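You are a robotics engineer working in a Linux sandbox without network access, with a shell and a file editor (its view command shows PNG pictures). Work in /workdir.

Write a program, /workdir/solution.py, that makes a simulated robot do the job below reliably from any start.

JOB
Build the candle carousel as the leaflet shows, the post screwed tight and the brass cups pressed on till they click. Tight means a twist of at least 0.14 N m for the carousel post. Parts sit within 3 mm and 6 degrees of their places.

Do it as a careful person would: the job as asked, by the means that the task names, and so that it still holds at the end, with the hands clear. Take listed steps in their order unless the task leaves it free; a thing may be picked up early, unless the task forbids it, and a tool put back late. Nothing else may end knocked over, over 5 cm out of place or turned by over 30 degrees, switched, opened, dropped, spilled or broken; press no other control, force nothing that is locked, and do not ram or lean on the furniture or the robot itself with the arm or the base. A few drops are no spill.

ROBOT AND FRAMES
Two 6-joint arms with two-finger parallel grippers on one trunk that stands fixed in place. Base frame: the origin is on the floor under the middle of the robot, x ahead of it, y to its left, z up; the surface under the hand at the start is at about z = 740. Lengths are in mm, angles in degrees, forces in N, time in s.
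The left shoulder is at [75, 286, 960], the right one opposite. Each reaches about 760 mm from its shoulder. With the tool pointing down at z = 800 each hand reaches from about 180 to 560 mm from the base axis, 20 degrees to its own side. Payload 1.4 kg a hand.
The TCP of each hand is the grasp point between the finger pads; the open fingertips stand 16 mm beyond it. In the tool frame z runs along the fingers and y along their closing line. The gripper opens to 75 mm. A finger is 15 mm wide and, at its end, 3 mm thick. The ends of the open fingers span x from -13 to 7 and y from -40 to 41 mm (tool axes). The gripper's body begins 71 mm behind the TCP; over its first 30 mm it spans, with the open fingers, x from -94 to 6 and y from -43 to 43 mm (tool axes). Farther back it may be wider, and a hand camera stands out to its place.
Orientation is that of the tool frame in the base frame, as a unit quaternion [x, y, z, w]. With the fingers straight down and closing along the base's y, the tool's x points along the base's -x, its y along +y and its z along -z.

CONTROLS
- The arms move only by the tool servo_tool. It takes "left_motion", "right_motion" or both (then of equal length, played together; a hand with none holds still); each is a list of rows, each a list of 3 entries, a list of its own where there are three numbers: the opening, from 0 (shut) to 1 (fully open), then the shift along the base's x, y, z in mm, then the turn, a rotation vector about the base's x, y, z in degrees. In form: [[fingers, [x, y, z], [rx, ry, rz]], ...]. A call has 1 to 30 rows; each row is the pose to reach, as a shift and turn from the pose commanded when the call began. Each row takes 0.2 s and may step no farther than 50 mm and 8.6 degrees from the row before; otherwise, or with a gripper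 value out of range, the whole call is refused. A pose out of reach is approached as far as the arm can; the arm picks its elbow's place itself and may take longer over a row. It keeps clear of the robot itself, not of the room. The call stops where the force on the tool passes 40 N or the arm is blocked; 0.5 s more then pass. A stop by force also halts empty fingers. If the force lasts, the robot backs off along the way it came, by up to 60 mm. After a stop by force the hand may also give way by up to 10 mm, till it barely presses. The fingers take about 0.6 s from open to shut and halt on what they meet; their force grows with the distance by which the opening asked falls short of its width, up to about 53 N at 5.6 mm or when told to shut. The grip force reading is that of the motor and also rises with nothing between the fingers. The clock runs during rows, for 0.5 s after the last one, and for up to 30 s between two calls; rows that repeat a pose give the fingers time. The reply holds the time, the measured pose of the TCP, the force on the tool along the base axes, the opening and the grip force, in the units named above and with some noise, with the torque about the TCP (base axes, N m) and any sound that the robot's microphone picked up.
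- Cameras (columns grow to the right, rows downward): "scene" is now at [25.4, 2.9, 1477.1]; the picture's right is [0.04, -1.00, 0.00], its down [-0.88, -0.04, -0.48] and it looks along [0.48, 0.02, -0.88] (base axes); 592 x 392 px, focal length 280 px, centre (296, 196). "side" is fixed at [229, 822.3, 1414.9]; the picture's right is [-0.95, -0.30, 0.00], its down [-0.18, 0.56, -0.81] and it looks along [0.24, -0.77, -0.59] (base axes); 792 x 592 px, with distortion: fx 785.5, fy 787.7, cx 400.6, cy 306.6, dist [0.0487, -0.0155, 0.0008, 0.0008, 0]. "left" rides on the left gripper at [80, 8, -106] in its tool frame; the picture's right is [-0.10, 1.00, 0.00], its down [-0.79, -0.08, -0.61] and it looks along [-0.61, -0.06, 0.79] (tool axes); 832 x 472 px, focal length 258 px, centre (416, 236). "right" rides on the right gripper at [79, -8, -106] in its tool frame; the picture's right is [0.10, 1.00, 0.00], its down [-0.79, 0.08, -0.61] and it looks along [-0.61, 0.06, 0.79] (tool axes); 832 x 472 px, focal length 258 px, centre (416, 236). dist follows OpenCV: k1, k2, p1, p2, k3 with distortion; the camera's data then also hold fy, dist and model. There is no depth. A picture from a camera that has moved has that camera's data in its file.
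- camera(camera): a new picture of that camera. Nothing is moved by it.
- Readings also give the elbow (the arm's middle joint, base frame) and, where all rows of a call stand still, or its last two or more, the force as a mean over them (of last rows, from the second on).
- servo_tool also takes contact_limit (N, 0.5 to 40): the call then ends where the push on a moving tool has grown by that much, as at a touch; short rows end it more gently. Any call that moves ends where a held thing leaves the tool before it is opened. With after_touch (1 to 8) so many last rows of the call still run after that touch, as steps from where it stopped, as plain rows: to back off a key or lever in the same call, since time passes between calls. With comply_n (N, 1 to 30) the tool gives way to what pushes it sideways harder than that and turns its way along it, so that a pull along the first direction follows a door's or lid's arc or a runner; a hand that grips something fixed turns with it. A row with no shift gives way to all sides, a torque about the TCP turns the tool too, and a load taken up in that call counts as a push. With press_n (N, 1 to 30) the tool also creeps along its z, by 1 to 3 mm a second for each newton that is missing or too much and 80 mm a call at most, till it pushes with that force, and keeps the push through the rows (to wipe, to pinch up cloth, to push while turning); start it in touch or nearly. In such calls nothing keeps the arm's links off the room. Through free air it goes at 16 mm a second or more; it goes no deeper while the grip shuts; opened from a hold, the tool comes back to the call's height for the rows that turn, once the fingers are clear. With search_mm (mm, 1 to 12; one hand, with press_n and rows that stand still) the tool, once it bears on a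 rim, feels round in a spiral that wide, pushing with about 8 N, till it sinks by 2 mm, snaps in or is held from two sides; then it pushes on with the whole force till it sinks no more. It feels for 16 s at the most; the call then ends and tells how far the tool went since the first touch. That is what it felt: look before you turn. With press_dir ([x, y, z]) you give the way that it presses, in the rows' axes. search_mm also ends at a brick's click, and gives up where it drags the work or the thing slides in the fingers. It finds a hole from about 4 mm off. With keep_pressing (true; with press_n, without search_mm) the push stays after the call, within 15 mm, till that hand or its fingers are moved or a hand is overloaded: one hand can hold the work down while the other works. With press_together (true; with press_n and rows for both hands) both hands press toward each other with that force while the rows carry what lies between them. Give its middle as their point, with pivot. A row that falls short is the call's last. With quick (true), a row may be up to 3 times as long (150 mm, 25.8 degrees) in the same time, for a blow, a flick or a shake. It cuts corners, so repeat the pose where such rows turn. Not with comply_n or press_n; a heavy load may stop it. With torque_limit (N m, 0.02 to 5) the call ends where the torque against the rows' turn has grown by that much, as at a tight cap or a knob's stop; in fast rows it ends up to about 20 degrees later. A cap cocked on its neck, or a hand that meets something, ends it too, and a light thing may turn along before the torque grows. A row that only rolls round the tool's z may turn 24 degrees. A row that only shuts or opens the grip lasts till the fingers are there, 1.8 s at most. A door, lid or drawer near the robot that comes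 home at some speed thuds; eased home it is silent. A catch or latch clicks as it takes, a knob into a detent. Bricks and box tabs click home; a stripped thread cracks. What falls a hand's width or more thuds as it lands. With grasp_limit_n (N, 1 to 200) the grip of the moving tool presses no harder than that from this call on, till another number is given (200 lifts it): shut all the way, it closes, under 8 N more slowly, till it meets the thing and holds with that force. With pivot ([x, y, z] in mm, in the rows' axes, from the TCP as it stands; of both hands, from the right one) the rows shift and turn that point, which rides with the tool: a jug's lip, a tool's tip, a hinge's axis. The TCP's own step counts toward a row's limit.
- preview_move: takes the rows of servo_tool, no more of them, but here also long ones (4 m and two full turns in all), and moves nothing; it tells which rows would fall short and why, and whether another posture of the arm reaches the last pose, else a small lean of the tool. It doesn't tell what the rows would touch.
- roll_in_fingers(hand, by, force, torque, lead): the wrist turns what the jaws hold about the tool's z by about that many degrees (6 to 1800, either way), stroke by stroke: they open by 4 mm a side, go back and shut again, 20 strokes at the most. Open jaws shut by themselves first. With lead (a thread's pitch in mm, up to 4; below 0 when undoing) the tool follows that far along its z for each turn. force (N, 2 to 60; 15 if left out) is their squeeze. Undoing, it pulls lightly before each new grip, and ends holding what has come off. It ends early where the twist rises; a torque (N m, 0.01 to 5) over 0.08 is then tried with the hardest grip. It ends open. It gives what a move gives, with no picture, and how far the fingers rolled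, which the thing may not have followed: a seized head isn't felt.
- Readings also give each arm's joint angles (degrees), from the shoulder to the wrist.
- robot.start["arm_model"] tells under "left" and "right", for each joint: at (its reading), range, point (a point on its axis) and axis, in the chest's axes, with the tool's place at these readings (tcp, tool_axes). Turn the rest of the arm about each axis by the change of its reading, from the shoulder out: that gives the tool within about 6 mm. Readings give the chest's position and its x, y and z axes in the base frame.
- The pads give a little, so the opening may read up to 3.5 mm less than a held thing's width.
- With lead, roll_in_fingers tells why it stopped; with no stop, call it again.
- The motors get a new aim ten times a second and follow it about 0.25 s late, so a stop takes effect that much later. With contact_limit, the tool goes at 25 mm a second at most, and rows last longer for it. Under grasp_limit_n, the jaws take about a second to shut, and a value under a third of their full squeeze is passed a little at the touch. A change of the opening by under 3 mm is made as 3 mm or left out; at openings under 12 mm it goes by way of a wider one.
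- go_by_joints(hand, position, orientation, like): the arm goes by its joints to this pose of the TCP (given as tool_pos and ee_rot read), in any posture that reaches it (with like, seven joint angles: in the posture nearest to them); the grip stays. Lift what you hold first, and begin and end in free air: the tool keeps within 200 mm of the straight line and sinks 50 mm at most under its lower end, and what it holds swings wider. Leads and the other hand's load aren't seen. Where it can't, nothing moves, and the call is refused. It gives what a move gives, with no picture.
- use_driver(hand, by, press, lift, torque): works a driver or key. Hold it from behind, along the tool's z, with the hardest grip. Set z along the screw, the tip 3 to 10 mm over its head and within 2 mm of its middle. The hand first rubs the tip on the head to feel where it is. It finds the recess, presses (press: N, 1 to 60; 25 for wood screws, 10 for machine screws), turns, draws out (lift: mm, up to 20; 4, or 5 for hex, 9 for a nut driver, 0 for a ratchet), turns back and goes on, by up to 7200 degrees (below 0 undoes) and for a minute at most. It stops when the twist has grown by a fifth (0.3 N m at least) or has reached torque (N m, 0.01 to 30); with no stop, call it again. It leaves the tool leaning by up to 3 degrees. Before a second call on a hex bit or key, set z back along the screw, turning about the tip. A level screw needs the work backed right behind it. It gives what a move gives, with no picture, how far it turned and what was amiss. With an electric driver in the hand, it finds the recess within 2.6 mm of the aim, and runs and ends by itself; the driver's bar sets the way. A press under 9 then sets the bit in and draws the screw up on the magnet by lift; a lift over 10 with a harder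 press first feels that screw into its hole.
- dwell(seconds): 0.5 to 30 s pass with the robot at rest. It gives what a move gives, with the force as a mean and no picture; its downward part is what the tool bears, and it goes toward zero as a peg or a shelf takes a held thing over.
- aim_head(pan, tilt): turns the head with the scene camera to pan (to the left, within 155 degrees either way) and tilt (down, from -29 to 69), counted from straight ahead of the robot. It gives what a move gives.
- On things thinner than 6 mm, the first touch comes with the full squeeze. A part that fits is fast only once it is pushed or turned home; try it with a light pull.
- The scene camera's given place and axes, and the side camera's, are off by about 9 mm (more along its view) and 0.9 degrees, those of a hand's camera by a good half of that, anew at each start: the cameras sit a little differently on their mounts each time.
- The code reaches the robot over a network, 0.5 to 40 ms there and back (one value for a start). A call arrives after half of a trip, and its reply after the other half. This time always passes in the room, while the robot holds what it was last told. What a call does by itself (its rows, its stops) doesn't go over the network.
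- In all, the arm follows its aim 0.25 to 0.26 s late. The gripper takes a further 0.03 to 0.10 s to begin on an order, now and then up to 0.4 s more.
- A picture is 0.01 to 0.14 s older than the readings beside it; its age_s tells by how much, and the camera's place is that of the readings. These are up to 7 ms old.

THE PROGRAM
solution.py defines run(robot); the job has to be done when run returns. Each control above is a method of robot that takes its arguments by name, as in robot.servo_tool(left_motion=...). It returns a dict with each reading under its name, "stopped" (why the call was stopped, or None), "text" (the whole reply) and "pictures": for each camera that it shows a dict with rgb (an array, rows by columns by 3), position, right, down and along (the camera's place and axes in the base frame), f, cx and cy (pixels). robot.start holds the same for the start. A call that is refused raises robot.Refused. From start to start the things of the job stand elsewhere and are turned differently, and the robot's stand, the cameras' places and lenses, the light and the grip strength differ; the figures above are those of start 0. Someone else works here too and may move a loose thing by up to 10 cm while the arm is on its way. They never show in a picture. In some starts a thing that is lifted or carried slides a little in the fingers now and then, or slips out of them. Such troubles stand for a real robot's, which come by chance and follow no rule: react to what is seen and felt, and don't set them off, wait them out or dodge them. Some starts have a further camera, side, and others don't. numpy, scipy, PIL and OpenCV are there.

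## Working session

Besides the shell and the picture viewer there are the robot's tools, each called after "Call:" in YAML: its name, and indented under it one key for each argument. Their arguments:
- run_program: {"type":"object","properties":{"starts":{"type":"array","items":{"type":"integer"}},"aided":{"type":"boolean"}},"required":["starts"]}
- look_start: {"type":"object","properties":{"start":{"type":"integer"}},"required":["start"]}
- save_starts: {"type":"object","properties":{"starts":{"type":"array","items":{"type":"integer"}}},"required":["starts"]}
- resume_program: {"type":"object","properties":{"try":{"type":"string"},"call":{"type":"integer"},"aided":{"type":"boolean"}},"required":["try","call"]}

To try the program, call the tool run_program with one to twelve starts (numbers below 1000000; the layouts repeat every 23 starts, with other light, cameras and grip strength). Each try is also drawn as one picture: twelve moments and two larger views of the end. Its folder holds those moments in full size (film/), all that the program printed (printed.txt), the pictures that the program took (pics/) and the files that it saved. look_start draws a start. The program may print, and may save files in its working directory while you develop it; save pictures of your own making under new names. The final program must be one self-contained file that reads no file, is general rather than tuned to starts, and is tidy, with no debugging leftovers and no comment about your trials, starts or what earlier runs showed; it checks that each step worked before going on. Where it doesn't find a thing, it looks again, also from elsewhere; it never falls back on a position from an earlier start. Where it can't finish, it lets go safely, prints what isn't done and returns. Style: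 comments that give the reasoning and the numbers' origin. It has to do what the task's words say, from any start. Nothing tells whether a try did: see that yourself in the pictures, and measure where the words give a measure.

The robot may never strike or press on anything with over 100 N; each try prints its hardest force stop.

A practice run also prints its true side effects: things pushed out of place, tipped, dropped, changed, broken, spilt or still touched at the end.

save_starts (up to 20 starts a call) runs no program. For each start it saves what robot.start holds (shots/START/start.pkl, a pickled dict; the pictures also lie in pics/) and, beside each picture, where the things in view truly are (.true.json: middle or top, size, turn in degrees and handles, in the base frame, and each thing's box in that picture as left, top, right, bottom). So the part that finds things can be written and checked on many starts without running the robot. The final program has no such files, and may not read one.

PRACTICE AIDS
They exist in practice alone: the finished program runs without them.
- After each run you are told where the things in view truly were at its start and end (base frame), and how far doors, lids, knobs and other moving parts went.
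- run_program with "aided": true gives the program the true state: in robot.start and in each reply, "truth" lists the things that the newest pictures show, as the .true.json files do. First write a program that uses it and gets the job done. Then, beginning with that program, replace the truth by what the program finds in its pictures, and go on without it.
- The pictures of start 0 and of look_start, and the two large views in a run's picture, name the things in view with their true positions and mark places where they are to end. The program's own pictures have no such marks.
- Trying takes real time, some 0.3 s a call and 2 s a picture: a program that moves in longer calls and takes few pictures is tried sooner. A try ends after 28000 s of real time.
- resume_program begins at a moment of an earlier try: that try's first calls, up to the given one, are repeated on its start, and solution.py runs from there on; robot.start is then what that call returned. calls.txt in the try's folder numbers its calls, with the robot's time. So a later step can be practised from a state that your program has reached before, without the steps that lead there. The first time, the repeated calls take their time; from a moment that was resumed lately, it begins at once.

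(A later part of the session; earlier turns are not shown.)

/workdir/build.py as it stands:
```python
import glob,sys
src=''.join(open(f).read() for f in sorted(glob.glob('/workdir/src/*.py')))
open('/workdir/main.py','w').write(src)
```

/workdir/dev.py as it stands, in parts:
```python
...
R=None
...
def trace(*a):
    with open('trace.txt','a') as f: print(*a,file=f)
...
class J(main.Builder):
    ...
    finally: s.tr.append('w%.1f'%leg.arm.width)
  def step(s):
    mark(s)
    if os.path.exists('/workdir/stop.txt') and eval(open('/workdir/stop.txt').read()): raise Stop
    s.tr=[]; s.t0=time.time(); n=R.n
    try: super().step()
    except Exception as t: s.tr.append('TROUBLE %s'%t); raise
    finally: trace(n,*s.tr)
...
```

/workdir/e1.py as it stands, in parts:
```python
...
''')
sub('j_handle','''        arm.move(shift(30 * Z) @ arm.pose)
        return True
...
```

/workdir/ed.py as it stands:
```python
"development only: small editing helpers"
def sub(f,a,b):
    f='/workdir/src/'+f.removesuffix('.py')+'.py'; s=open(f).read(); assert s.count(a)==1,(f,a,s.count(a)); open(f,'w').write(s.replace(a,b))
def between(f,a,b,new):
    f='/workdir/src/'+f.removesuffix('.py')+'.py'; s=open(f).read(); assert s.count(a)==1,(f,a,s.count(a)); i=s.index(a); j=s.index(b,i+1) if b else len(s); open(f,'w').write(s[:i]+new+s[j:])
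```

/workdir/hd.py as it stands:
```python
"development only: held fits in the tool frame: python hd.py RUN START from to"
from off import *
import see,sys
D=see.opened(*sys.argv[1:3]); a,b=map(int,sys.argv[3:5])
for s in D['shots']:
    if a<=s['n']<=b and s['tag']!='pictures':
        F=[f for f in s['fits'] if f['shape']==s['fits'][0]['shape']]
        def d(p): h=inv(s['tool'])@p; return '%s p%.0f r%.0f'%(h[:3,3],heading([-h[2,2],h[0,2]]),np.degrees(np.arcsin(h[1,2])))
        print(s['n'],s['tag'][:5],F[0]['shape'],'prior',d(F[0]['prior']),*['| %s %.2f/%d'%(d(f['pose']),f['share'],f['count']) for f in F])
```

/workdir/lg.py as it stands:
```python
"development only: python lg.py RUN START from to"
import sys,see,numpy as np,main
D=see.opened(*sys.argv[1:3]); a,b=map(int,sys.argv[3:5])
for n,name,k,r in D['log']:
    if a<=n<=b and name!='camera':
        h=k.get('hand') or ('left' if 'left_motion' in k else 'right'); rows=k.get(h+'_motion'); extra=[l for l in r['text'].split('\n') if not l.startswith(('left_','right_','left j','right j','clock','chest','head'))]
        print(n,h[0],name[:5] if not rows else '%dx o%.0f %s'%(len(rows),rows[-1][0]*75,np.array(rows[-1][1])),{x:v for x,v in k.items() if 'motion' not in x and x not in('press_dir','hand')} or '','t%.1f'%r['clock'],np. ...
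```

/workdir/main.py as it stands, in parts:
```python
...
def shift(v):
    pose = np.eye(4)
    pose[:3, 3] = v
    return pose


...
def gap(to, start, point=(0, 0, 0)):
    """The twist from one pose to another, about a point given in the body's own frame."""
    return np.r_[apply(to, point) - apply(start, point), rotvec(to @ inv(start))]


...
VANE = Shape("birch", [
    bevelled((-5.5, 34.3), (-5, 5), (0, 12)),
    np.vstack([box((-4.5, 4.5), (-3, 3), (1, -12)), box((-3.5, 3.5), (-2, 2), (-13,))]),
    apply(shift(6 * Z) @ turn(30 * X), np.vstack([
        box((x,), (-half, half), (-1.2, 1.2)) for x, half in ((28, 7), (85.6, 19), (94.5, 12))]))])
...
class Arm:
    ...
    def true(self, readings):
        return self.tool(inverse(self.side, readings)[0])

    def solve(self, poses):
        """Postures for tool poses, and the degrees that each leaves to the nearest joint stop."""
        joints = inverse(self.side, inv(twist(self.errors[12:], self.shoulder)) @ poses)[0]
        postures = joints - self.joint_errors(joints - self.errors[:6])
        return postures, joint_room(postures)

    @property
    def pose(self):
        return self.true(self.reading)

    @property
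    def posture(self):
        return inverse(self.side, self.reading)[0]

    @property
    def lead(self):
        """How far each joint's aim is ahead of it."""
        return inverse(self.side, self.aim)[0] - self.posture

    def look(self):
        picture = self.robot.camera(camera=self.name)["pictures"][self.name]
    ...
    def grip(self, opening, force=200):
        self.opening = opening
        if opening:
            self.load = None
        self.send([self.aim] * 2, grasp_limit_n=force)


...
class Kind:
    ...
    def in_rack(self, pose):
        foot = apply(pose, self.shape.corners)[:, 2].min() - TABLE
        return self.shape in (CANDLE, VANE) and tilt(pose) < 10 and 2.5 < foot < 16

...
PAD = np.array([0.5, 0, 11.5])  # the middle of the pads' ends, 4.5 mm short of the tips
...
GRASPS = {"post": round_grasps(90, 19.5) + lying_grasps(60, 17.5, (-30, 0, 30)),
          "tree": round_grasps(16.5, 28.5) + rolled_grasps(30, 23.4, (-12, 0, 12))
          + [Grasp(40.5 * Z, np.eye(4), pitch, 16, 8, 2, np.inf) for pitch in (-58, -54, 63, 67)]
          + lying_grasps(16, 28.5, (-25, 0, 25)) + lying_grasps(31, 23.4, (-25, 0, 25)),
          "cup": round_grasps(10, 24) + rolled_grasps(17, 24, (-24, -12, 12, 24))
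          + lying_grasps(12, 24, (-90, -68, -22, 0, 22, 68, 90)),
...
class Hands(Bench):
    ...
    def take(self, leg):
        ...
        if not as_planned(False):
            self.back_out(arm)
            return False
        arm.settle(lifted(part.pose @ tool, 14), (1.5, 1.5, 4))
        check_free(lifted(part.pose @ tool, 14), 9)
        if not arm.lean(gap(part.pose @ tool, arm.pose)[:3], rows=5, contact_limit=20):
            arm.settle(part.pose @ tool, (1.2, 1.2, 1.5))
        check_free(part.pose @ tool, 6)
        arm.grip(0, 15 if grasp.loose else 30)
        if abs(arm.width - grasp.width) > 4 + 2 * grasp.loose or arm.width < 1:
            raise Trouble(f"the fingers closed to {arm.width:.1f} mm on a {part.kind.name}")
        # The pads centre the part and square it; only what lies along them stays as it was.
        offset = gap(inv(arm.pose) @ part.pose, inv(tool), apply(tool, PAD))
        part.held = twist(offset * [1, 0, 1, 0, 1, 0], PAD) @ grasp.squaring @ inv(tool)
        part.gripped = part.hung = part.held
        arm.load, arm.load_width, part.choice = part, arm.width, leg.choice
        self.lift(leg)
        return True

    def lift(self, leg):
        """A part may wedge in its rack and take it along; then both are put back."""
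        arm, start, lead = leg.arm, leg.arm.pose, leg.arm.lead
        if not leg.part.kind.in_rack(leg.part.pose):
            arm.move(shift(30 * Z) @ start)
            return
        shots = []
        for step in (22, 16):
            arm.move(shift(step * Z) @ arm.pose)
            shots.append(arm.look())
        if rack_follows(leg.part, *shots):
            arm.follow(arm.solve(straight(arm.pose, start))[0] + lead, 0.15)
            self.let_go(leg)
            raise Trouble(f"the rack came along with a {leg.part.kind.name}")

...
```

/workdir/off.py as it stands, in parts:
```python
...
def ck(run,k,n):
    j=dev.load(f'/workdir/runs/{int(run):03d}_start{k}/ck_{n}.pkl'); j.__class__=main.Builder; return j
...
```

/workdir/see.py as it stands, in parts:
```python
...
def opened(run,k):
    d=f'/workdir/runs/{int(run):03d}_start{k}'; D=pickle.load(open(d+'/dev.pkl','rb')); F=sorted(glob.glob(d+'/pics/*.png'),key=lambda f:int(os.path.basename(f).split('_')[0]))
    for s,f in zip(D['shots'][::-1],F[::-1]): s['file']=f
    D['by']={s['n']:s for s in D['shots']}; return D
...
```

View /workdir/v/a.png

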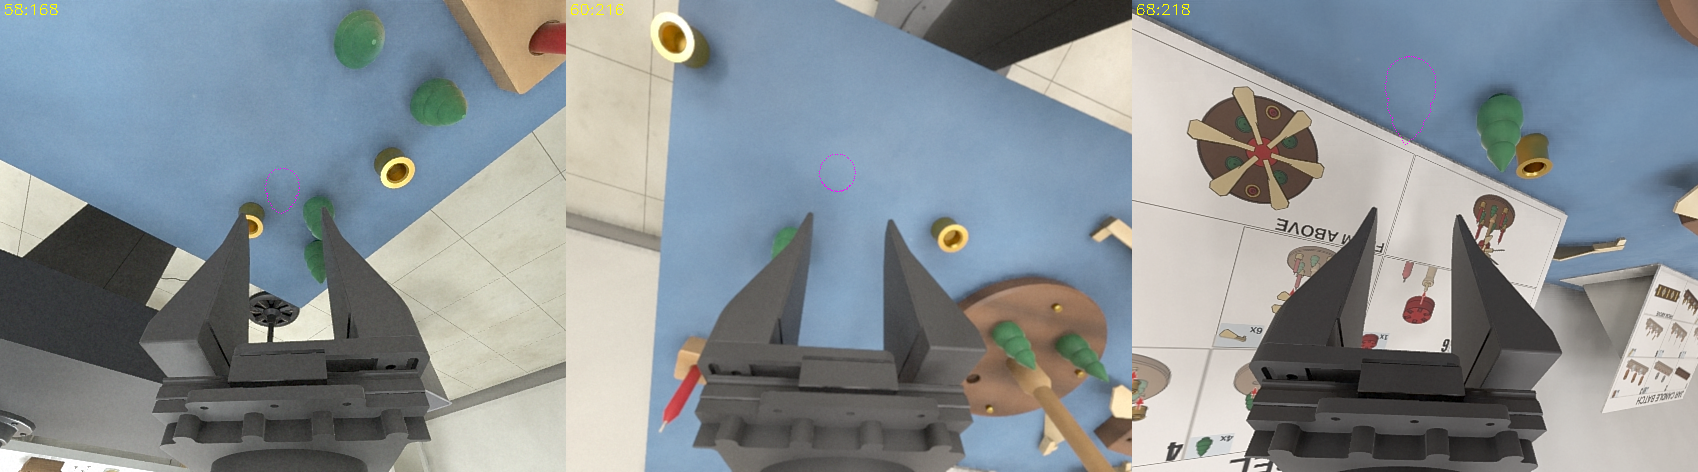

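```bash
cd /workdir; export OMP_NUM_THREADS=1 OPENBLAS_NUM_THREADS=1; for a in "58 881" "66 642" "66 858"; do set -- $a;  python lg.py 46 $1 $(( $2 + 4 )) $(( $2 + 18 )); python see.py 46 $1 | awk -v a=$2 '$1>=a && $1<a+18'; done
```

```text
885 l 4x o20 [  0.5   1.4 -47. ] {'contact_limit': 20} t1357.4 [452.7 400.2 796. ] F [-3.8 -0.5  0. ] Mz 0.0 w 20.5 
887 l 2x o20 [-0.8 -1.8  0.2]  t1358.4 [452.  399.4 795.9] F [-0.3 -0.1  0.2] Mz -0.02 w 20.5 
888 l 5x o20 [ -0.9  -1.  -13.8] {'contact_limit': 20} t1360.0 [452.1 398.5 782.7] F [-0.4  0.1  0.3] Mz 0.01 w 20.5 
889 l 2x o0 [0. 0. 0.] {'grasp_limit_n': 30} t1361.3 [452.  398.8 782.5] F [-2.  -0.7  0.9] Mz -0.03 w 9.2 
890 l 3x o0 [ 0.2 -0.1 22.1]  t1362.4 [445.9 397.4 795.5] F [ 0.7 -0.5 -2. ] Mz -0.01 w 9.2 
892 l 2x o0 [-0.3 -0.2 16.1]  t1363.4 [443.9 396.9 811.6] F [-0.2 -0.2 -2.6] Mz 0.02 w 9.2 
894 l 9x o0 [  0.1   0.2 -38.2]  t1366.0 [445.9 397.5 794.2] F [-4.9  0.5  8.6] Mz -0.01 w 9.2 
895 l 2x o20 [0. 0. 0.] {'grasp_limit_n': 200} t1367.1 [448.7 398.3 782.5] F [-0.5 -0.5  0.5] Mz 0.0 w 20.0 
896 l 5x o20 [ 0.3 -0.1 40.2]  t1368.7 [449.8 399.  818. ] F [ 2.8  0.9 -0.8] Mz 0.02 w 20.0 
897 l 1x o20 [-0.9  0.2 -4. ]  t1369.4 [449.7 399.4 817.7] F [1.3 0.  0. ] Mz 0.07 w 20.0 
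898 l 4x o20 [ 0.2 -0.1 30.1]  t1370.8 [449.2 397.5 844.6] F [-1.2 -0.5 -1.2] Mz -0.04 w 20.0 
899 l 19x o20 [-147.7   21.3  142.8]  t1375.2 [302.6 419.1 988.8] F [ 0.2 -0.1  0.1] Mz 0.01 w 20.0 
881 l install BASE 0.92/424 [ 0.1 -0.3  0.3  0.1  0.  -0. ] POST 0.93/196 [-0.3  0.2 -0.2 -0.1  0.3  0. ] HUB 0.91/122 [-0.   0.1  0.   0.2  0.   0.3]
883 l as_planned VANE 0.92/88 [ 1.4 -0.3 -2.   2.5  0.4 -0. ]
886 l as_planned VANE 0.85/86 [-0.9 -1.7 -0.1  0.2  0.1 -0.1]
891 l lift
893 l lift
646 l 3x o20 [ -1.4  -1.7 -15.1]  t1041.6 [512.3 236.2 844.4] F [ 1.2 -0.2  0.8] Mz -0.01 w 20.3 
647 l 4x o20 [  1.2  -3.2 -48. ] {'contact_limit': 20} t1044.1 [512.  230.9 795.9] F [-1.5 -0.1  0.1] Mz -0.03 w 20.3 
649 l 2x o20 [ 1.7  1.7 -0.6]  t1045.1 [514.8 232.2 796.2] F [-2.2  0.4  0.3] Mz 0.02 w 20.3 
650 l 5x o20 [  0.    0.5 -15.2] {'contact_limit': 20} t1046.6 [515.4 232.6 782. ] F [ 0.  -0.3  0.8] Mz 0.02 w 20.3 
651 l 2x o0 [0. 0. 0.] {'grasp_limit_n': 30} t1048.0 [516.  232.  782.6] F [0.5 0.9 0.4] Mz 0.01 w 9.4 
652 l 2x o0 [ 0.2  0.1 22. ]  t1048.9 [511.9 231.9 793.4] F [ 0.2  0.6 -2. ] Mz -0.04 w 9.4 
654 l 2x o0 [-0.3  0.  16.1]  t1049.9 [513.5 233.9 808.7] F [-3.2 -1.3 -2.6] Mz 0.02 w 9.4 
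656 l 7x o0 [  0.   -0.1 -38.1]  t1051.9 [515.  232.7 782.7] F [-2.4 -0.3  0.7] Mz -0.04 w 9.4 
657 l 2x o20 [0. 0. 0.] {'grasp_limit_n': 200} t1053.1 [515.4 233.  783. ] F [-0.8 -0.1 -0.4] Mz 0.03 w 20.3 
658 l 4x o20 [-0.5  0.3 40.1]  t1054.4 [512.  232.6 814.8] F [-3.  -0.2  0.1] Mz -0.01 w 20.3 
659 l 1x o20 [-3.3  0.1 -4. ]  t1055.2 [510.7 232.5 814.1] F [ 2.1 -0.1 -0.3] Mz 0.03 w 20.3 
660 l 4x o20 [-0.3  0.1 30. ]  t1056.5 [509.7 232.7 841.4] F [-0.1 -0.3 -0.7] Mz -0.02 w 20.3 
642 r install BASE 0.91/198 [-0.  -0.  -0.6  0.1 -0.  -0.2] SLOTTED_HUB 0.96/275 [-1.   0.6  0.9 -0.7  3.4  0.3] SLOTTED_HUB 0.96/277 [-1.   0.6  0.9 -0.6  3.4  4.3] VANE 0.80/76 [ 0.1 -0.   1.1 -0.  -0.5 -0.5]
645 l as_planned VANE 0.99/88 [-0.8 -1.9  0.  -0.6 -0.5  0.3]
648 l as_planned VANE 1.00/83 [ 0.6  0.1 -2.   1.4 -0.7  0.1]
653 l lift
655 l lift
862 l 2x o20 [ -1.7   0.5 -15.2]  t1441.4 [464.9 245.1 846.1] F [-2.   0.4 -0.1] Mz 0.01 w 19.1 
863 l 5x o20 [ -1.9   0.3 -49.6] {'contact_limit': 20} t1443.9 [464.1 245.1 796.3] F [0.5 0.3 0.6] Mz 0.02 w 19.1 
865 l 5x o20 [ -0.6   0.4 -14.2] {'contact_limit': 20} t1445.6 [464.4 245.5 782.5] F [ 0.  -0.2 -0.1] Mz -0.01 w 19.1 
866 l 2x o20 [-1.1 -0.1 -0.5]  t1446.5 [463.3 245.6 781. ] F [ 0.5 -0.1  0. ] Mz 0.01 w 19.1 
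867 l 2x o0 [0. 0. 0.] {'grasp_limit_n': 30} t1448.0 [462.7 245.7 780.4] F [-0.8 -0.7 -0.1] Mz 0.0 w 9.0 
868 l 3x o0 [ 0.3  0.1 21.9]  t1449.2 [458.5 247.4 794.5] F [ 0.  -0.2 -3.5] Mz 0.01 w 9.0 
870 l 2x o0 [-0.2  0.1 16. ]  t1450.2 [458.5 246.8 810.3] F [-0.4 -0.7 -2.6] Mz 0.01 w 9.0 
872 l 8x o0 [ -0.1  -0.2 -37.9]  t1452.4 [461.  246.9 780.4] F [-0.1  0.4  1.3] Mz -0.03 w 9.0 
873 l 2x o20 [0. 0. 0.] {'grasp_limit_n': 200} t1453.5 [460.4 246.2 779.5] F [ 1.6 -0.5  0.4] Mz -0.02 w 20.3 
874 l 5x o20 [ 0.8  0.1 40.1]  t1455.1 [461.  246.7 815.9] F [-1.   0.3 -1.6] Mz 0.0 w 20.3 
875 l 1x o20 [-0.5  0.5 -2.3]  t1455.8 [460.9 246.7 817.4] F [-5.2  0.4  0.1] Mz -0.01 w 20.3 
876 l 4x o20 [ 0.9 -0.  30. ]  t1457.2 [460.3 246.2 843.5] F [-0.7  0.8 -0.4] Mz -0.04 w 20.3 
858 r turn_rotor BASE 0.79/187 [ 0.8 -0.9 -0.4 -0.2 -0.2 -0.2] BASE 0.79/187 [ 0.9 -0.9 -0.4 -0.3 -0.2 -0.2] SLOTTED_HUB 0.86/333 [-0.3 -0.1  0.7 -0.1  0.4  6.4] SLOTTED_HUB 0.86/333 [-0.3 -0.1  0.7 -0.1  0.4  6.4]
861 l as_planned VANE 0.98/132 [-2.8  0.7 -0.1  0.1  0.7 -0.7]
864 l as_planned VANE 0.97/206 [-0.2 -0.2 -0.3 -0.5  0.1  0.1]
869 l lift
871 l lift
```

```bash
cd /workdir; export OMP_NUM_THREADS=1 OPENBLAS_NUM_THREADS=1; python see.py 46 58 886 891 893 66:648 66:653 66:655 66:864 66:869 66:871 h=200 z=1.1 c=3 raw=1
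```

```text
(no output)
```

View /workdir/v/a.png

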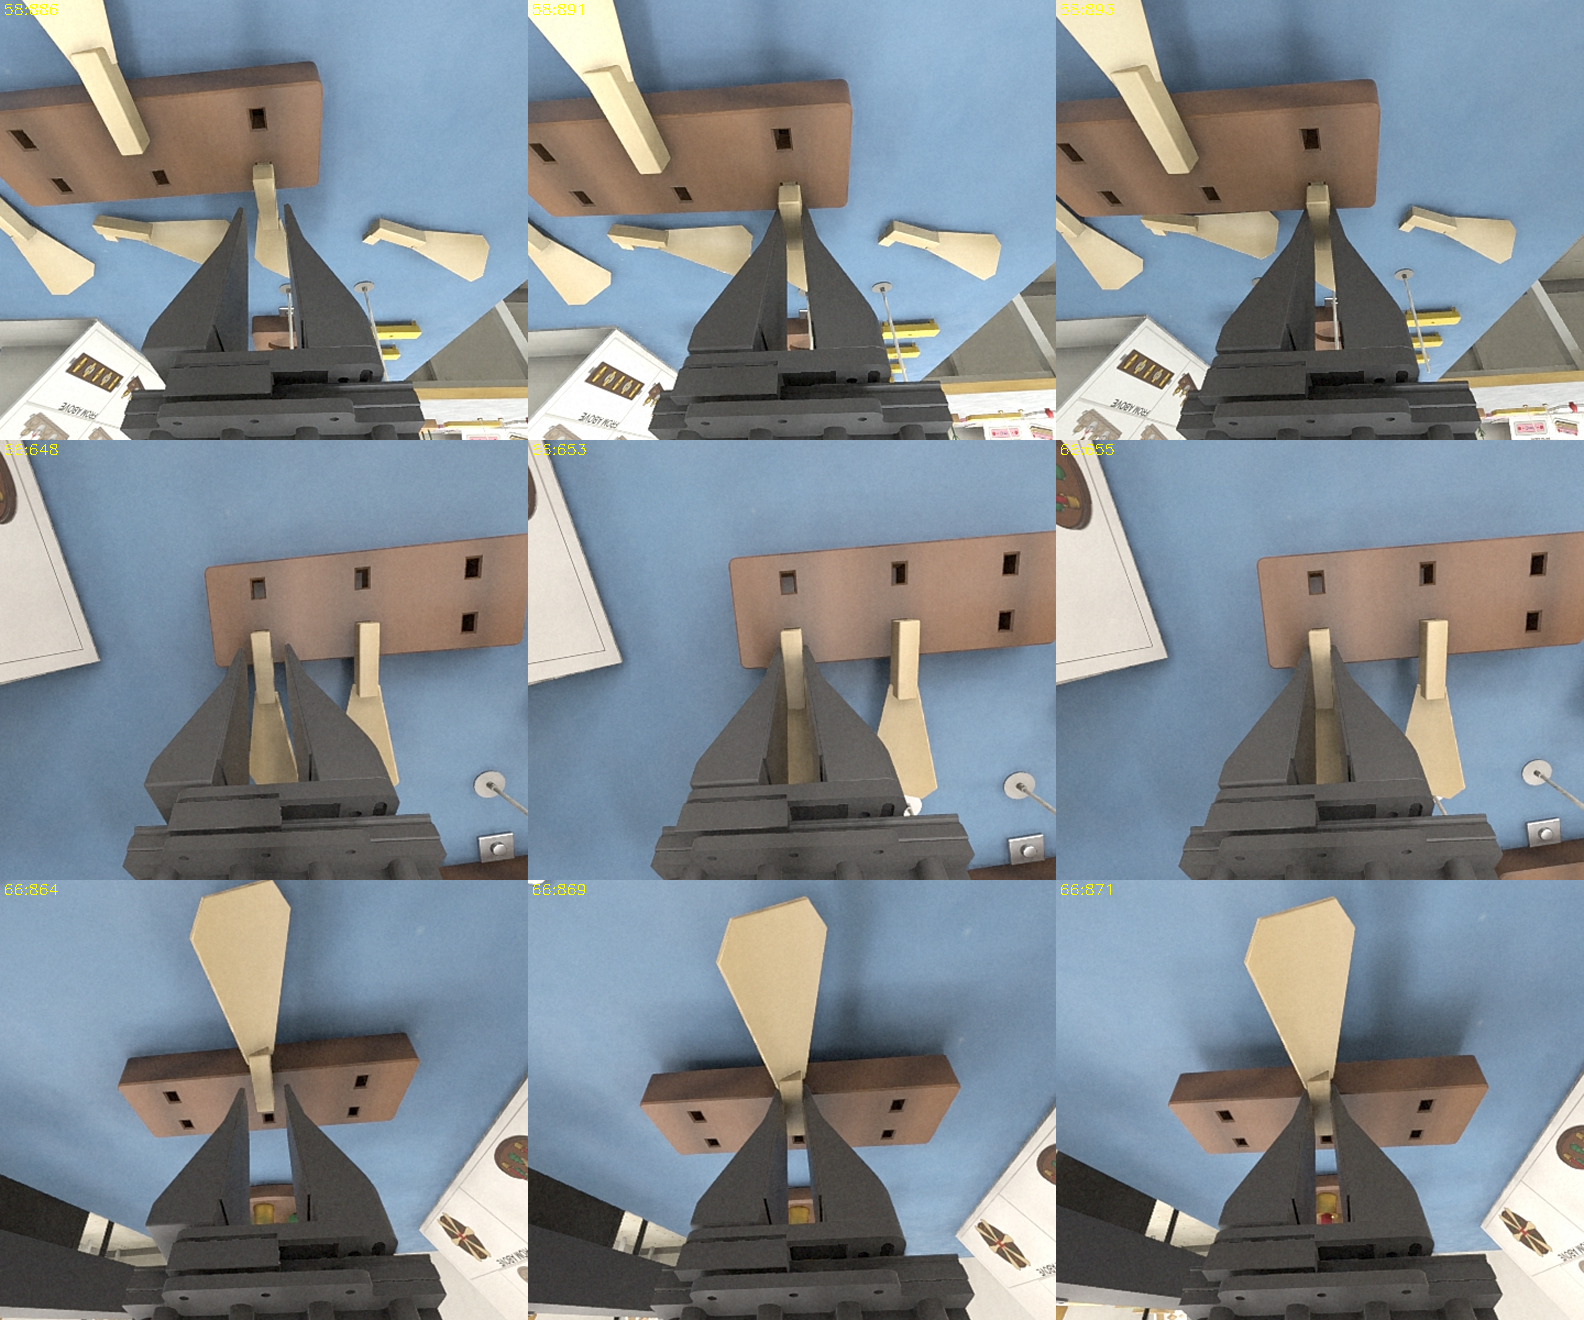

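```bash
cd /workdir; export OMP_NUM_THREADS=1 OPENBLAS_NUM_THREADS=1; cat > t.py <<'EOF'
from off import *
import see,sys,re
run=46
for k in (79,80,58,59,60,63,65,66,67,68):
    D=see.opened(run,k); L=[l for l in open(f'runs/{int(run):03d}_start{k}/trace.txt')]; ns=[int(l.split()[0]) for l in L]+[10**6]; log={n:(name,kk,r) for n,name,kk,r in D['log']}
    for l,a,b in zip(L,ns,ns[1:]):
        w=l.split(); S=[s for s in D['shots'] if a<s['n']<=b and s['tag']=='lift']
        if w[1]!='vane' or not S: continue
        j=ck(run,k,a); arm=j.arms[w[2]=='r']; A=[s for s in D['shots'] if a<s['n']<=b and s['tag']=='as_planned'][-1]; v=max(A['fits'],key=lambda f:f['share'])['pose']
        def P(n): r=log[n][2]; p=shift(r[arm.name+'_tool_pos']); p[:3,:3]=Rotation.from_quat(r[arm.name+'_ee_rot']).as_matrix(); return arm.true(p)
        n=S[0]['n']; g=GRASPS['vane'][int(w[3])]; R=v[:3,:3].T
        e=gap(P(n-3),v@g.pose,PAD); e2=gap(P(n-2),P(n-3),PAD); e3=gap(P(n-1),P(n-2),PAD); f=lambda e:np.r_[R@e[:3],R@e[3:]]
        print(k,a,w[3],'vane up',v[2,:2]*57.3,'before',f(e),'grip',f(e2),'lift',f(e3),'RACK'*('rack' in l))
EOF
python t.py
```

```text
79 739 3 vane up [-3.3  0.4] before [-0.2  0.5  0.9  1.7  0.7 -0.3] grip [ 0.3  0.2 -1.5 -0.2  0.  -0. ] lift [-0.9 -2.4 16.7 -0.6  0.1  0. ] 
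80 1010 5 vane up [-3.2 -0.4] before [ 0.8  0.7  0.3  2.  -0.1 -0.1] grip [-0.5 -1.1 -0.1 -0.3  0.3 -0.3] lift [-1.9 -0.9 16.2 -0.5  0.1 -0. ] 
58 881 3 vane up [-2.8 -0.6] before [-0.5 -0.9  0.6  0.2  0.3  0.3] grip [ 0.3  0.1 -0.2 -0.2 -0.2  0.1] lift [-1.6  6.4 12.8  1.7  0.1 -0.1] RACK
58 927 3 vane up [-3.1  0.4] before [ 0.5  0.1 -0.9 -0.5  0.2  0.2] grip [ 0.   0.5 -0.  -0.1  0.1  0.1] lift [-1.1 -1.4 17.2 -0.3 -0.2 -0.1] 
59 740 8 vane up [-3.1 -0.4] before [ 0.1  0.5  1.3  0.7 -0.3 -0.2] grip [ 0.2  0.3 -1.9  0.  -0.2 -0.3] lift [-0.5  1.4 16.6  0.4 -0.1  0. ] 
59 783 8 vane up [-2.8 -0.1] before [ 1.   0.5 -0.5 -0.2  0.1 -0.2] grip [ 0.8  0.1 -1.   0.2 -0.1  0.2] lift [-0.2  2.6 15.   0.7 -0.3  0. ] 
59 827 10 vane up [-2.7  0.5] before [-0.9  0.7  0.2  0.1  0.4  0.1] grip [ 0.5  0.4 -1.3 -0.2 -0.3 -0.1] lift [ 0.   1.9 14.2  0.6 -0.1  0. ] 
60 689 4 vane up [-3.4 -0.5] before [ 0.2  1.4 -0.1  1.5  0.5 -0.3] grip [ 0.6 -0.2 -0.5 -0.3 -0.3 -0. ] lift [-1.3 -0.8 18.6 -0.3 -0.  -0. ] 
63 684 4 vane up [-3.2 -0.1] before [-0.2  0.4 -0.8 -0.7  0.5  0.3] grip [ 0.3 -0.7  0.4  0.  -0.  -0.1] lift [-0.5  2.5 16.8  0.7 -0.   0. ] 
63 711 4 vane up [-3.2 -0.5] before [-0.9 -0.4  0.4 -0.4  0.5  0.1] grip [ 1.1  0.5 -1.5  0.  -0.1  0.3] lift [-1.6  1.2 18.2  0.5  0.   0. ] 
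63 765 5 vane up [-3.1  0.5] before [-0.3  1.3 -0.4  1.5  0.4 -0.2] grip [ 0.1 -1.4 -0.1 -0.  -0.   0.1] lift [-0.8 -4.9 14.7 -0.9 -0.1 -0.3] 
65 536 3 vane up [-3.3 -0.7] before [-0.1  1.4  1.5  1.6  0.5 -0.7] grip [-0.4 -0.5 -1.2  0.2 -0.   0. ] lift [-2.  -2.5 17.9 -0.3  0.2  0.1] 
66 566 4 vane up [-3.2 -0.1] before [-0.4 -0.6  0.1  1.8  0.3  0.1] grip [ 0.7 -0.8 -0.3 -0.1 -0.  -0.2] lift [-1.7 -1.  16.3 -0.4  0.1 -0.2] 
66 642 1 vane up [-3.4 -1.7] before [-0.2 -1.   1.1  0.5  1.6 -0.1] grip [-0.6 -0.7  0.6 -0.2  0.2 -0.1] lift [-1.4  3.9 10.9  1.2  0.2  0. ] RACK
66 689 5 vane up [-2.9 -1.3] before [ 0.4 -0.4 -0.3 -0.3  0.1 -0.4] grip [-0.3  1.4  0.   0.  -0.1  0.2] lift [ 0.1  1.1 16.   0.4 -0.  -0. ] 
66 858 9 vane up [-2.7  0.7] before [ 0.5 -0.2 -0.9 -0.2 -0.5 -0.3] grip [ 0.   0.6 -0.6  0.2  0.1 -0.3] lift [ 0.3  4.8 14.1  1.  -0.1  0.2] RACK
66 905 2 vane up [-3.4  0.3] before [ 1.  -0.8 -0.2  0.1  0.3 -0.4] grip [-0.6  0.5 -0.   0.2  0.3  0. ] lift [-1.1  1.8 18.2  0.4  0.1  0.1] 
67 677 4 vane up [-3.2  0. ] before [-0.2  1.2 -1.2  1.1  1.4 -0.5] grip [ 0.  -1.5  0.1 -0.  -0.1 -0.2] lift [-1.8 -2.7 17.1 -0.8 -0.  -0.1] 
67 713 4 vane up [-3.  -0.5] before [ 0.4 -0.5 -0.7 -0.2  0.9  0.1] grip [ 0.8 -0.5 -0.2 -0.2 -0.3 -0.1] lift [-0.1  3.5 16.8  0.8  0.   0.1] 
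67 737 9 vane up [-3.   0.6] before [ 0.1  0.3  0.7  0.9 -1.2 -0.2] grip [-0.   0.2 -1.6  0.1  0.1 -0. ] lift [-0.9  2.4 18.   0.7  0.1  0.1] 
68 706 4 vane up [-2.8  0.1] before [ 0.7  0.7  0.1  0.8  0.9 -0.4] grip [ 1.4 -0.5 -0.3 -0.3 -0.  -0. ] lift [-1.1 -2.  14.5 -0.6 -0.1 -0.1] 
68 795 3 vane up [-3.  -0.9] before [ 0.1  1.8 -1.6  1.   0.5  0.1] grip [-0.1 -1.   0.1 -0.4 -0.2 -0.2] lift [-1.   0.5 21.3  0.2 -0.1  0. ] 
68 926 8 vane up [-3.3 -0.3] before [-0.4 -0.5 -1.5  1.3 -0.4 -0.4] grip [ 0.4 -0.4 -0.  -0.4  0.1 -0. ] lift [-0.6  2.8 16.6  0.6 -0.2  0.1] 
```

```bash
cd /workdir; cat > e.py <<'EOF'
from ed import *
sub('j_handle','''        arm.grip(0, 15 if grasp.loose else 30)
''','''        firmly = 15 if grasp.loose else 30
        arm.grip(0, 4 if part.kind.in_rack(part.pose) and not part.kind.round else firmly)
''')
sub('j_handle','''        self.lift(leg)
        return True
''','''        self.lift(leg)
        if part.kind.in_rack(part.pose) and not part.kind.round:
            arm.grip(0, firmly)
        return True
''')
EOF
python e.py; python build.py; python - <<'EOF'
s=open('/workdir/dev.py').read()
if 'def lift(' not in s:
    s=s.replace("  def step(s):\n","  def lift(s,leg):\n    p=leg.arm.pose\n    try: super().lift(leg); s.tr.append('lift %s w%.1f'%(main.gap(leg.arm.pose,p)[:3],leg.arm.width)) if leg.part.kind.in_rack(leg.part.pose) else 0\n    finally: pass\n  def step(s):\n")
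open('/workdir/dev.py','w').write(s)
EOF
printf '046_start58 881\n046_start66 642\n046_start66 858\n' > resume.txt; echo "hasattr(s,'t00') or setattr(s,'t00',1)" > stop.txt; grep -n -E "^ *(881|642|858)[ :.]" runs/046_start58/calls.txt runs/046_start66/calls.txt | cut -c1-200
```

```text
runs/046_start58/calls.txt:642:642 1023.7 s servo_tool
runs/046_start58/calls.txt:858:858 1320.9 s servo_tool
runs/046_start58/calls.txt:881:881 1345.3 s camera
runs/046_start66/calls.txt:642:642 1022.7 s camera
runs/046_start66/calls.txt:858:858 1419.9 s camera
runs/046_start66/calls.txt:881:881 1467.3 s servo_tool
```

Call:
resume_program:
  try: "046_start66"
  call: 642

```text
start 66: the program ran to its end; ended at 1100 s after 54 calls; force stops 0; side effects: none; picture: runs/047_start66/film.png
truly, at the start (base frame, mm): carousel base middle [402.0, -45.0, 757.0], turned -93.0 degrees; red taper candle middle [389.0, -232.0, 785.0], turned -89.0 degrees; wax fir tree middle [543.0, -144.0, 768.0], turned -175.0 degrees; red taper candle middle [389.0, -277.0, 785.0], turned -89.0 degrees; wax fir tree middle [481.0, -335.0, 768.0], turned -92.0 degrees; red taper candle middle [390.0, -322.0, 785.0], turned -89.0 degrees; wax fir tree middle [224.0, -256.0, 768.0], turned -127.0 degrees; red taper candle middle [390.0, -367.0, 785.0], turned -89.0 degrees; wax fir tree middle [327.0, -341.0, 768.0], turned 132.0 degrees; rotor hub middle [250.0, 242.0, 755.0], turned -158.0 degrees; rotor vane middle [241.0, 52.0, 750.0], turned -99.0 degrees; rotor vane middle [468.0, 271.0, 764.0], turned 82.0 degrees; rotor vane middle [523.0, 263.0, 764.0], turned 82.0 degrees; rotor vane middle [328.0, 274.0, 750.0], turned 75.0 degrees; rotor vane middle [346.0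, 99.0, 750.0], turned 156.0 degrees; rotor vane middle [506.0, 147.0, 764.0], turned -98.0 degrees
truly, at the end (base frame, mm): carousel base middle [402.0, -45.0, 757.0], turned -93.0 degrees; red taper candle middle [406.0, 33.0, 811.0], turned -91.0 degrees; wax fir tree middle [362.0, -82.0, 783.0], turned -166.0 degrees; red taper candle middle [325.0, -41.0, 811.0], turned -42.0 degrees; wax fir tree middle [366.0, -4.0, 783.0], turned 3.0 degrees; red taper candle middle [480.0, -49.0, 811.0], turned -1.0 degrees; wax fir tree middle [442.0, -8.0, 783.0], turned -84.0 degrees; red taper candle middle [399.0, -123.0, 811.0], turned -14.0 degrees; wax fir tree middle [439.0, -85.0, 783.0], turned -118.0 degrees; rotor hub middle [402.0, -45.0, 903.0], turned -110.0 degrees; rotor vane middle [241.0, 52.0, 750.0], turned -99.0 degrees; rotor vane middle [465.0, 272.0, 764.0], turned 81.0 degrees; rotor vane middle [339.0, -56.0, 918.0], turned -170.0 degrees; rotor vane middle [328.0, 274.0, 750.0], turned 75.0 degrees; rotor vane middle [424.0, 15.0, 918.0], turned 70.0 degrees; rotor vane middle [444.0, -94.0, 918.0], turned -50.0 degrees
resumed 046_start66 642
stopped [1, 4, 4, 4, 1, 3]
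```

```bash
cd /workdir; export OMP_NUM_THREADS=1 OPENBLAS_NUM_THREADS=1; cut -c1-700 runs/047_start66/trace.txt; python lg.py 47 66 648 660; python hd.py 47 66 650 700
```

```text
642 vane l 1 =6.9 11s lift [-1.5 -0.2 32.5] w9.4 w9.4 -5.2,-2.3,40.7' 0.4,0.9,21.6' [ 1.0,0.1,13.1 0.7,-0.4,12.8' 1.5,0.0,14.3 1.6,-1.4,14.6' 2.7,-1.0,14.1 2.4,-2.0,14.5' 1.2,1.4,13.0 0.6,0.3,12.7' 1.3,1.3,13.5 1.1,0.2,13.4' 1.3,-0.0,13.4 1.2,-0.7,13.4' 2.3,0.2,14.5 2.9,-0.5,14.4' 1.6,0.9,14.3 2.6,0.9,14.6' 2.0,1.1,14.7 ] 2.0,1.1,14.7 1.2,1.2,15.5 2.6,2.2,30.7' 1.3,-1.0,22.1' [ -0.1,1.8,10.6 -0.3,0.5,10.3' -0.6,1.3,8.6 -0.4,0.2,8.9' -0.3,1.4,4.3 -0.6,0.1,4.0' ] -0.6,0.1,4.0 -0.7,-0.1,2.1 0.3,0.2,2.0 0.8,0.6,1.8 P3 3 0.8,0.6,1.8 chk [ 1.1  0.  -0.1] 0.93
649 l 2x o20 [-0.1  1.7 -0.6]  t1045.7 [513.4 232.9 797.2] F [-0.5 -0.1  1.5] Mz -0.01 w 20.3 
650 l 5x o20 [  1.1   1.2 -13.2] {'contact_limit': 20} t1047.2 [513.  233.  783.1] F [-2.7  0.5  0.3] Mz -0.01 w 20.3 
651 l 2x o0 [0. 0. 0.] {'grasp_limit_n': 4} t1049.0 [514.7 232.9 783.2] F [ 0.  -0.5  0.1] Mz 0.01 w 9.4 
652 l 2x o0 [ 0.1  0.1 22.1]  t1049.9 [513.3 232.9 799.7] F [-0.2 -0.4 -0.8] Mz 0.02 w 9.4 
654 l 2x o0 [-0.1  0.  16.1]  t1050.9 [513.5 232.9 815.9] F [ 1.5  0.1 -0.8] Mz -0.02 w 9.4 
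656 l 2x o0 [0. 0. 0.] {'grasp_limit_n': 30} t1052.0 [513.4 232.9 815.8] F [1.6 0.3 0.4] Mz -0.01 w 9.4 
657 l 30x o0 [ -96.7 -181.1  164.5]  t1058.9 [417.1  52.1 982.6] F [-2.8  2.2 -1.5] Mz 0.04 w 9.4 
658 l 12x o0 [ -45.5 -110.6    2.1]  t1061.8 [371.7 -58.6 984.3] F [ 0.7 -1.3  1.1] Mz -0.01 w 9.4 
660 l 9x o0 [  1.3   2.5 -20.5]  t1064.7 [372.5 -55.4 964.2] F [ 1.5 -0.8  0.7] Mz -0.02 w 9.4 Traceback (most recent call last):
  File "/workdir/hd.py", line 9, in <module>
    print(s['n'],s['tag'][:5],F[0]['shape'],'prior',d(F[0]['prior']),*['| %s %.2f/%d'%(d(f['pose']),f['share'],f['count']) for f in F])
                              ~^^^
IndexError: list index out of range
```

Call:
resume_program:
  try: "046_start66"
  call: 858

```text
start 66: the program ran to its end; ended at 1465 s after 20 calls; force stops 0; side effects: none; picture: runs/048_start66/film.png
truly, at the start (base frame, mm): carousel base middle [402.0, -45.0, 757.0], turned -93.0 degrees; red taper candle middle [389.0, -232.0, 785.0], turned -89.0 degrees; wax fir tree middle [543.0, -144.0, 768.0], turned -175.0 degrees; red taper candle middle [389.0, -277.0, 785.0], turned -89.0 degrees; wax fir tree middle [481.0, -335.0, 768.0], turned -92.0 degrees; red taper candle middle [390.0, -322.0, 785.0], turned -89.0 degrees; wax fir tree middle [224.0, -256.0, 768.0], turned -127.0 degrees; red taper candle middle [390.0, -367.0, 785.0], turned -89.0 degrees; wax fir tree middle [327.0, -341.0, 768.0], turned 132.0 degrees; rotor hub middle [250.0, 242.0, 755.0], turned -158.0 degrees; rotor vane middle [241.0, 52.0, 750.0], turned -99.0 degrees; rotor vane middle [468.0, 271.0, 764.0], turned 82.0 degrees; rotor vane middle [523.0, 263.0, 764.0], turned 82.0 degrees; rotor vane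 middle [328.0, 274.0, 750.0], turned 75.0 degrees; rotor vane middle [346.0, 99.0, 750.0], turned 156.0 degrees; rotor vane middle [506.0, 147.0, 764.0], turned -98.0 degrees
truly, at the end (base frame, mm): carousel base middle [402.0, -45.0, 757.0], turned -93.0 degrees; red taper candle middle [406.0, 33.0, 811.0], turned -91.0 degrees; wax fir tree middle [362.0, -82.0, 783.0], turned -166.0 degrees; red taper candle middle [325.0, -41.0, 811.0], turned -42.0 degrees; wax fir tree middle [366.0, -4.0, 783.0], turned 3.0 degrees; red taper candle middle [480.0, -49.0, 811.0], turned -1.0 degrees; wax fir tree middle [442.0, -8.0, 783.0], turned -84.0 degrees; red taper candle middle [399.0, -123.0, 811.0], turned -14.0 degrees; wax fir tree middle [439.0, -85.0, 783.0], turned -118.0 degrees; rotor hub middle [402.0, -45.0, 903.0], turned 79.0 degrees; rotor vane middle [451.0, -87.0, 918.0], turned -41.0 degrees; rotor vane middle [342.0, 138.0, 747.0], turned 76.0 degrees; rotor vane middle [342.0, -66.0, 918.0], turned -161.0 degrees; rotor vane middle [463.0, -23.0, 918.0], turned 19.0 degrees; rotor vane middle [391.0, -108.0, 918.0], turned -101.0 degrees; rotor vane middle [354.0, -3.0, 918.0], turned 139.0 degrees
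resumed 046_start66 858
stopped [1, 4, 4, 4, 1, 5]
```

Call:
resume_program:
  try: "046_start58"
  call: 881

```text
start 58: the program ran to its end; ended at 1410 s after 53 calls; force stops 0; side effects: none; picture: runs/049_start58/film.png
truly, at the start (base frame, mm): carousel base middle [451.0, 151.0, 757.0], turned -90.0 degrees; red taper candle middle [520.0, -44.0, 785.0], turned -91.0 degrees; wax fir tree middle [355.0, -105.0, 768.0], turned -17.0 degrees; red taper candle middle [518.0, -89.0, 785.0], turned -91.0 degrees; wax fir tree middle [299.0, -191.0, 768.0], turned 126.0 degrees; red taper candle middle [517.0, -134.0, 785.0], turned -91.0 degrees; wax fir tree middle [448.0, -92.0, 768.0], turned -100.0 degrees; red taper candle middle [516.0, -179.0, 785.0], turned -91.0 degrees; wax fir tree middle [456.0, -160.0, 768.0], turned -89.0 degrees; rotor hub middle [611.0, 260.0, 755.0], turned -23.0 degrees; rotor vane middle [448.0, 432.0, 764.0], turned 93.0 degrees; rotor vane middle [319.0, 280.0, 750.0], turned -179.0 degrees; rotor vane middle [633.0, 460.0, 750.0], turned 100.0 degrees; rotor vane middle [328.0, 476.0, 750.0], turned 160.0 degrees; rotor vane middle [510.0, 317.0, 764.0], turned -87.0 degrees; rotor vane middle [527.0, 456.0, 750.0], turned 169.0 degrees
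truly, at the end (base frame, mm): carousel base middle [452.0, 151.0, 757.0], turned -89.0 degrees; red taper candle middle [374.0, 150.0, 811.0], turned -100.0 degrees; wax fir tree middle [414.0, 113.0, 783.0], turned -148.0 degrees; red taper candle middle [453.0, 73.0, 811.0], turned -133.0 degrees; wax fir tree middle [490.0, 113.0, 783.0], turned 92.0 degrees; red taper candle middle [529.0, 152.0, 811.0], turned -45.0 degrees; wax fir tree middle [413.0, 189.0, 783.0], turned 33.0 degrees; red taper candle middle [451.0, 228.0, 811.0], turned -15.0 degrees; wax fir tree middle [489.0, 189.0, 783.0], turned -28.0 degrees; rotor hub middle [452.0, 150.0, 903.0], turned -39.0 degrees; rotor vane middle [502.0, 110.0, 916.0], turned -39.0 degrees; rotor vane middle [319.0, 280.0, 750.0], turned -179.0 degrees; rotor vane middle [633.0, 460.0, 750.0], turned 100.0 degrees; rotor vane middle [328.0, 476.0, 750.0], turned 160.0 degrees; rotor vane middle [509.0, 317.0, 764.0], turned -87.0 degrees; rotor vane middle [527.0, 456.0, 750.0], turned 169.0 degrees
resumed 046_start58 881
stopped [1, 4, 4, 4, 1, 1]
```

```bash
cd /workdir; rm stop.txt; export OMP_NUM_THREADS=1 OPENBLAS_NUM_THREADS=1; cut -c1-900 runs/048_start66/trace.txt runs/049_start58/trace.txt; cat > e.py <<'EOF'
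from ed import *
sub('j_handle','''        firmly = 15 if grasp.loose else 30
        arm.grip(0, 4 if part.kind.in_rack(part.pose) and not part.kind.round else firmly)
''','''        # A firm grip would cant a vane's tenon in the rack and wedge it there.
        firmly, racked = 15 if grasp.loose else 30, part.shape is VANE and part.in_rack
        arm.grip(0, 4 if racked else firmly)
''')
sub('j_handle','''        if part.kind.in_rack(part.pose) and not part.kind.round:
''','''        if racked:
''')
sub('j_handle','if not leg.part.kind.in_rack(leg.part.pose):','if not leg.part.in_rack:')
sub('g_world','''    @property
    def showing(self):
        """Its shape''','''    @property
    def in_rack(self):
        return self.kind.in_rack(self.pose)

    @property
    def showing(self):
        """Its shape''')
EOF
python e.py; python build.py; sed -i "s/if a<=s\['n'\]<=b and s\['tag'\]!='pictures':/if a<=s['n']<=b and s['tag']!='pictures' and s['fits']:/" hd.py; grep -h -E "^(962) " runs/046_start58/trace.txt; python lg.py 46 58 962 972;  grep -h -E "^(947) " runs/046_start68/trace.txt; python lg.py 46 68 947 958; python see.py 46 68 | awk '$1>=947 && $1<960';  python lg.py 46 65 860 872 400
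```

```text
858 vane l 9 >5.4 14s lift [-1.3  0.5 33.7] w9.8 w9.4
881 vane l 3 =2.4 4s lift [-1.9 -0.4 33.9] w9.7 w9.2 3.9,11.6,45.1' -0.6,-3.1,16.8' [ -0.5,0.3,12.0 -1.4,-1.4,11.9' -1.0,0.5,11.7 -1.6,1.4,12.0' -0.3,0.8,11.8 -0.3,0.9,11.4' -0.2,1.3,11.4 -1.2,1.2,12.0' -0.7,1.3,12.4 -0.9,1.0,11.9' -1.0,1.2,11.8 -1.2,1.7,12.0' -0.6,1.9,11.9 -0.6,1.4,11.8' -0.4,1.8,12.0 -0.7,1.4,11.8' -0.0,0.8,11.8 ] -0.0,0.8,11.8 0.2,0.3,11.6 -0.1,0.8,37.1' 1.3,-0.4,19.9' [ -0.2,0.4,11.2 -1.1,0.6,12.0' -0.3,-0.2,11.6 -0.9,0.3,12.1' -0.2,-0.2,9.8 0.4,-0.5,9.1' 0.6,-1.2,5.0 0.4,-0.5,5.0' ] 0.4,-0.5,5.0 0.8,-0.9,0.0 0.8,-0.9,0.0 P1 0 0.8,-0.9,0.0 chk [0.8 0.6 1. ] 1.00
962 vane l 3 =3.5 1s w20.0 TROUBLE something keeps the fingers from a vane
963 l 22x o20 [-103.8  256.7 -147.6]  t1475.2 [368.2 391.7 831.9] F [-0.8 -0.5  0.1] Mz 0.02 w 20.2 
965 l 3x o20 [  9.3   6.6 -11.8]  t1476.4 [377.9 398.7 818. ] F [-1.2 -0.7  1. ] Mz 0.04 w 20.2 
966 l 6x o20 [ 33.6   7.1 -30.2] {'contact_limit': 20} t1478.8 [411.4 406.  788.5] F [-1.7 -0.5  1.2] Mz 0.04 w 20.2 
968 l 2x o20 [-0.5 -1.5 -0.2]  t1479.8 [411.9 404.3 788.6] F [-0.2 -0.1  0.3] Mz 0.03 w 20.2 
969 l 5x o20 [  8.3   2.  -10.3] {'contact_limit': 20} t1481.3 [420.7 407.2 783.8] F [-0.8  0.4  0.4] Mz 0.0 w 20.0 
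970 l 2x o20 [-0.4 -0.6 -4.3]  t1482.3 [423.6 407.9 783. ] F [-1.  -0.2  1.9] Mz 0.0 w 20.0 
971 l 2x o20 [-2.8 -1.1 -3.7]  t1483.2 [425.2 407.7 783.2] F [-0.7  0.9  2.5] Mz 0.01 w 20.0 
972 l 2x o20 [-4.1 -0.9 -3.9]  t1484.2 [424.8 407.8 782.5] F [-2.3  1.1  6.3] Mz 0.0 w 20.0 
947 vane r 3 =2.8 1s w0.0 TROUBLE the fingers closed to 0.0 mm on a vane
947 l 8x o20 [-17.8 -12.6  32.1]  t1603.2 [306.1 215.1 792.3] F [ 1.9 -0.7 -0.6] Mz -0.07 w 20.1 
948 l 22x o20 [-75.6 213.9 186.5]  t1609.0 [231.4 429.9 978.5] F [-0.5  0.   0.1] Mz -0.02 w 20.1 
949 r 29x o20 [  62.1  652.7 -138.4]  t1615.5 [292.9 222.6 847.1] F [-0.5  0.2  0.8] Mz 0.01 w 20.1 
951 r 6x o20 [ 19.2  13.2 -52.1]  t1617.4 [309.4 236.4 793.7] F [0.1 1.7 1.1] Mz 0.02 w 20.1 
952 r 2x o20 [-2.6 -4.3  3.2] {'contact_limit': 20} t1618.3 [308.1 230.6 790.4] F [-0.4  0.1 -2.4] Mz 0.02 w 20.1 
954 r 2x o20 [-1.5  2.   5.1]  t1619.4 [307.3 230.7 792.3] F [ 0.  -0.4 -1.5] Mz 0.0 w 20.1 
955 r 2x o20 [-1.5  2.6  4. ]  t1620.3 [305.2 233.5 796.5] F [ 0.9  0.6 -0.8] Mz 0.01 w 20.1 
956 r 5x o20 [ 8.2  6.1 -9.5] {'contact_limit': 20} t1621.8 [312.5 241.2 794.9] F [-0.8 -1.3  0. ] Mz -0.02 w 20.1 
957 r 2x o20 [ 0.6 -1.5 -5.1]  t1622.8 [314.4 241.1 791.1] F [-0.4 -1.1  0.4] Mz 0.0 w 20.1 
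958 r 2x o20 [-1.  -1.5 -3.7]  t1623.7 [313.6 239.5 788.3] F [-0.1 -0.3  0.6] Mz -0.01 w 20.1 
950 r as_planned VANE 0.99/91 [-4.7 -3.5 -1.4  3.1 -5.4 -0.2]
953 r as_planned VANE 0.96/79 [-1.2  1.7  0.4  0.4  0.1 -0.8]
861 l 24x o38 [ 384.4  236.9 -143.4]  t1341.0 [668.8 263.8 839.2] F [ 6.  -0.3 -0.1] Mz -0.02 w 38.2 
863 l 2x o38 [ -3.2  -1.3 -12.2]  t1341.9 [665.2 263.1 825.2] F [ 2.9 -0.1 -0.4] Mz 0.04 w 38.2 
864 l 4x o38 [ -0.6  -4.3 -48.3] {'contact_limit': 20} t1344.4 [664.6 258.1 776.8] F [-7.4  0.3  0.6] Mz 0.0 w 38.2 
866 l 5x o38 [ -0.2  -1.2 -16. ] {'contact_limit': 20} t1345.9 [665.1 257.5 762.6] F [-1.  -0.4 -0.3] Mz -0.01 w 38.2 
867 l 2x o38 [-1.  -0.3 -1.4]  t1346.8 [664.3 256.9 760.1] F [-8.8  0.6  1.9] Mz -0.02 w 38.2 
868 l 2x o0 [0. 0. 0.] {'grasp_limit_n': 15} t1349.5 [664.9 257.1 759.4] F [-0.8  0.   0.5] Mz -0.02 w 11.6 
869 l 3x o0 [-0.2 -0.1 30.1]  t1350.6 [660.8 256.8 780.8] F [-0.3  0.1 -0.2] Mz 0.0 w 11.6 
871 l 29x o0 [-368.1 -461.9   -2.9]  t1362.4 [ 294.4 -205.6  801.6] F [0.7 0.1 0.7] Mz 0.01 w 11.6 left hand out of reach, approached as far as the arm can: row 28 (row 28: the arm would meet the robot's body; short by 9.0 mm and 0.0 degrees)
872 l 1x o0 [-1.5 -0.6  1.1]  t1363.1 [ 292.5 -206.3  802. ] F [ 1.3 -3.  -2.3] Mz 0.02 w 11.6 
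```

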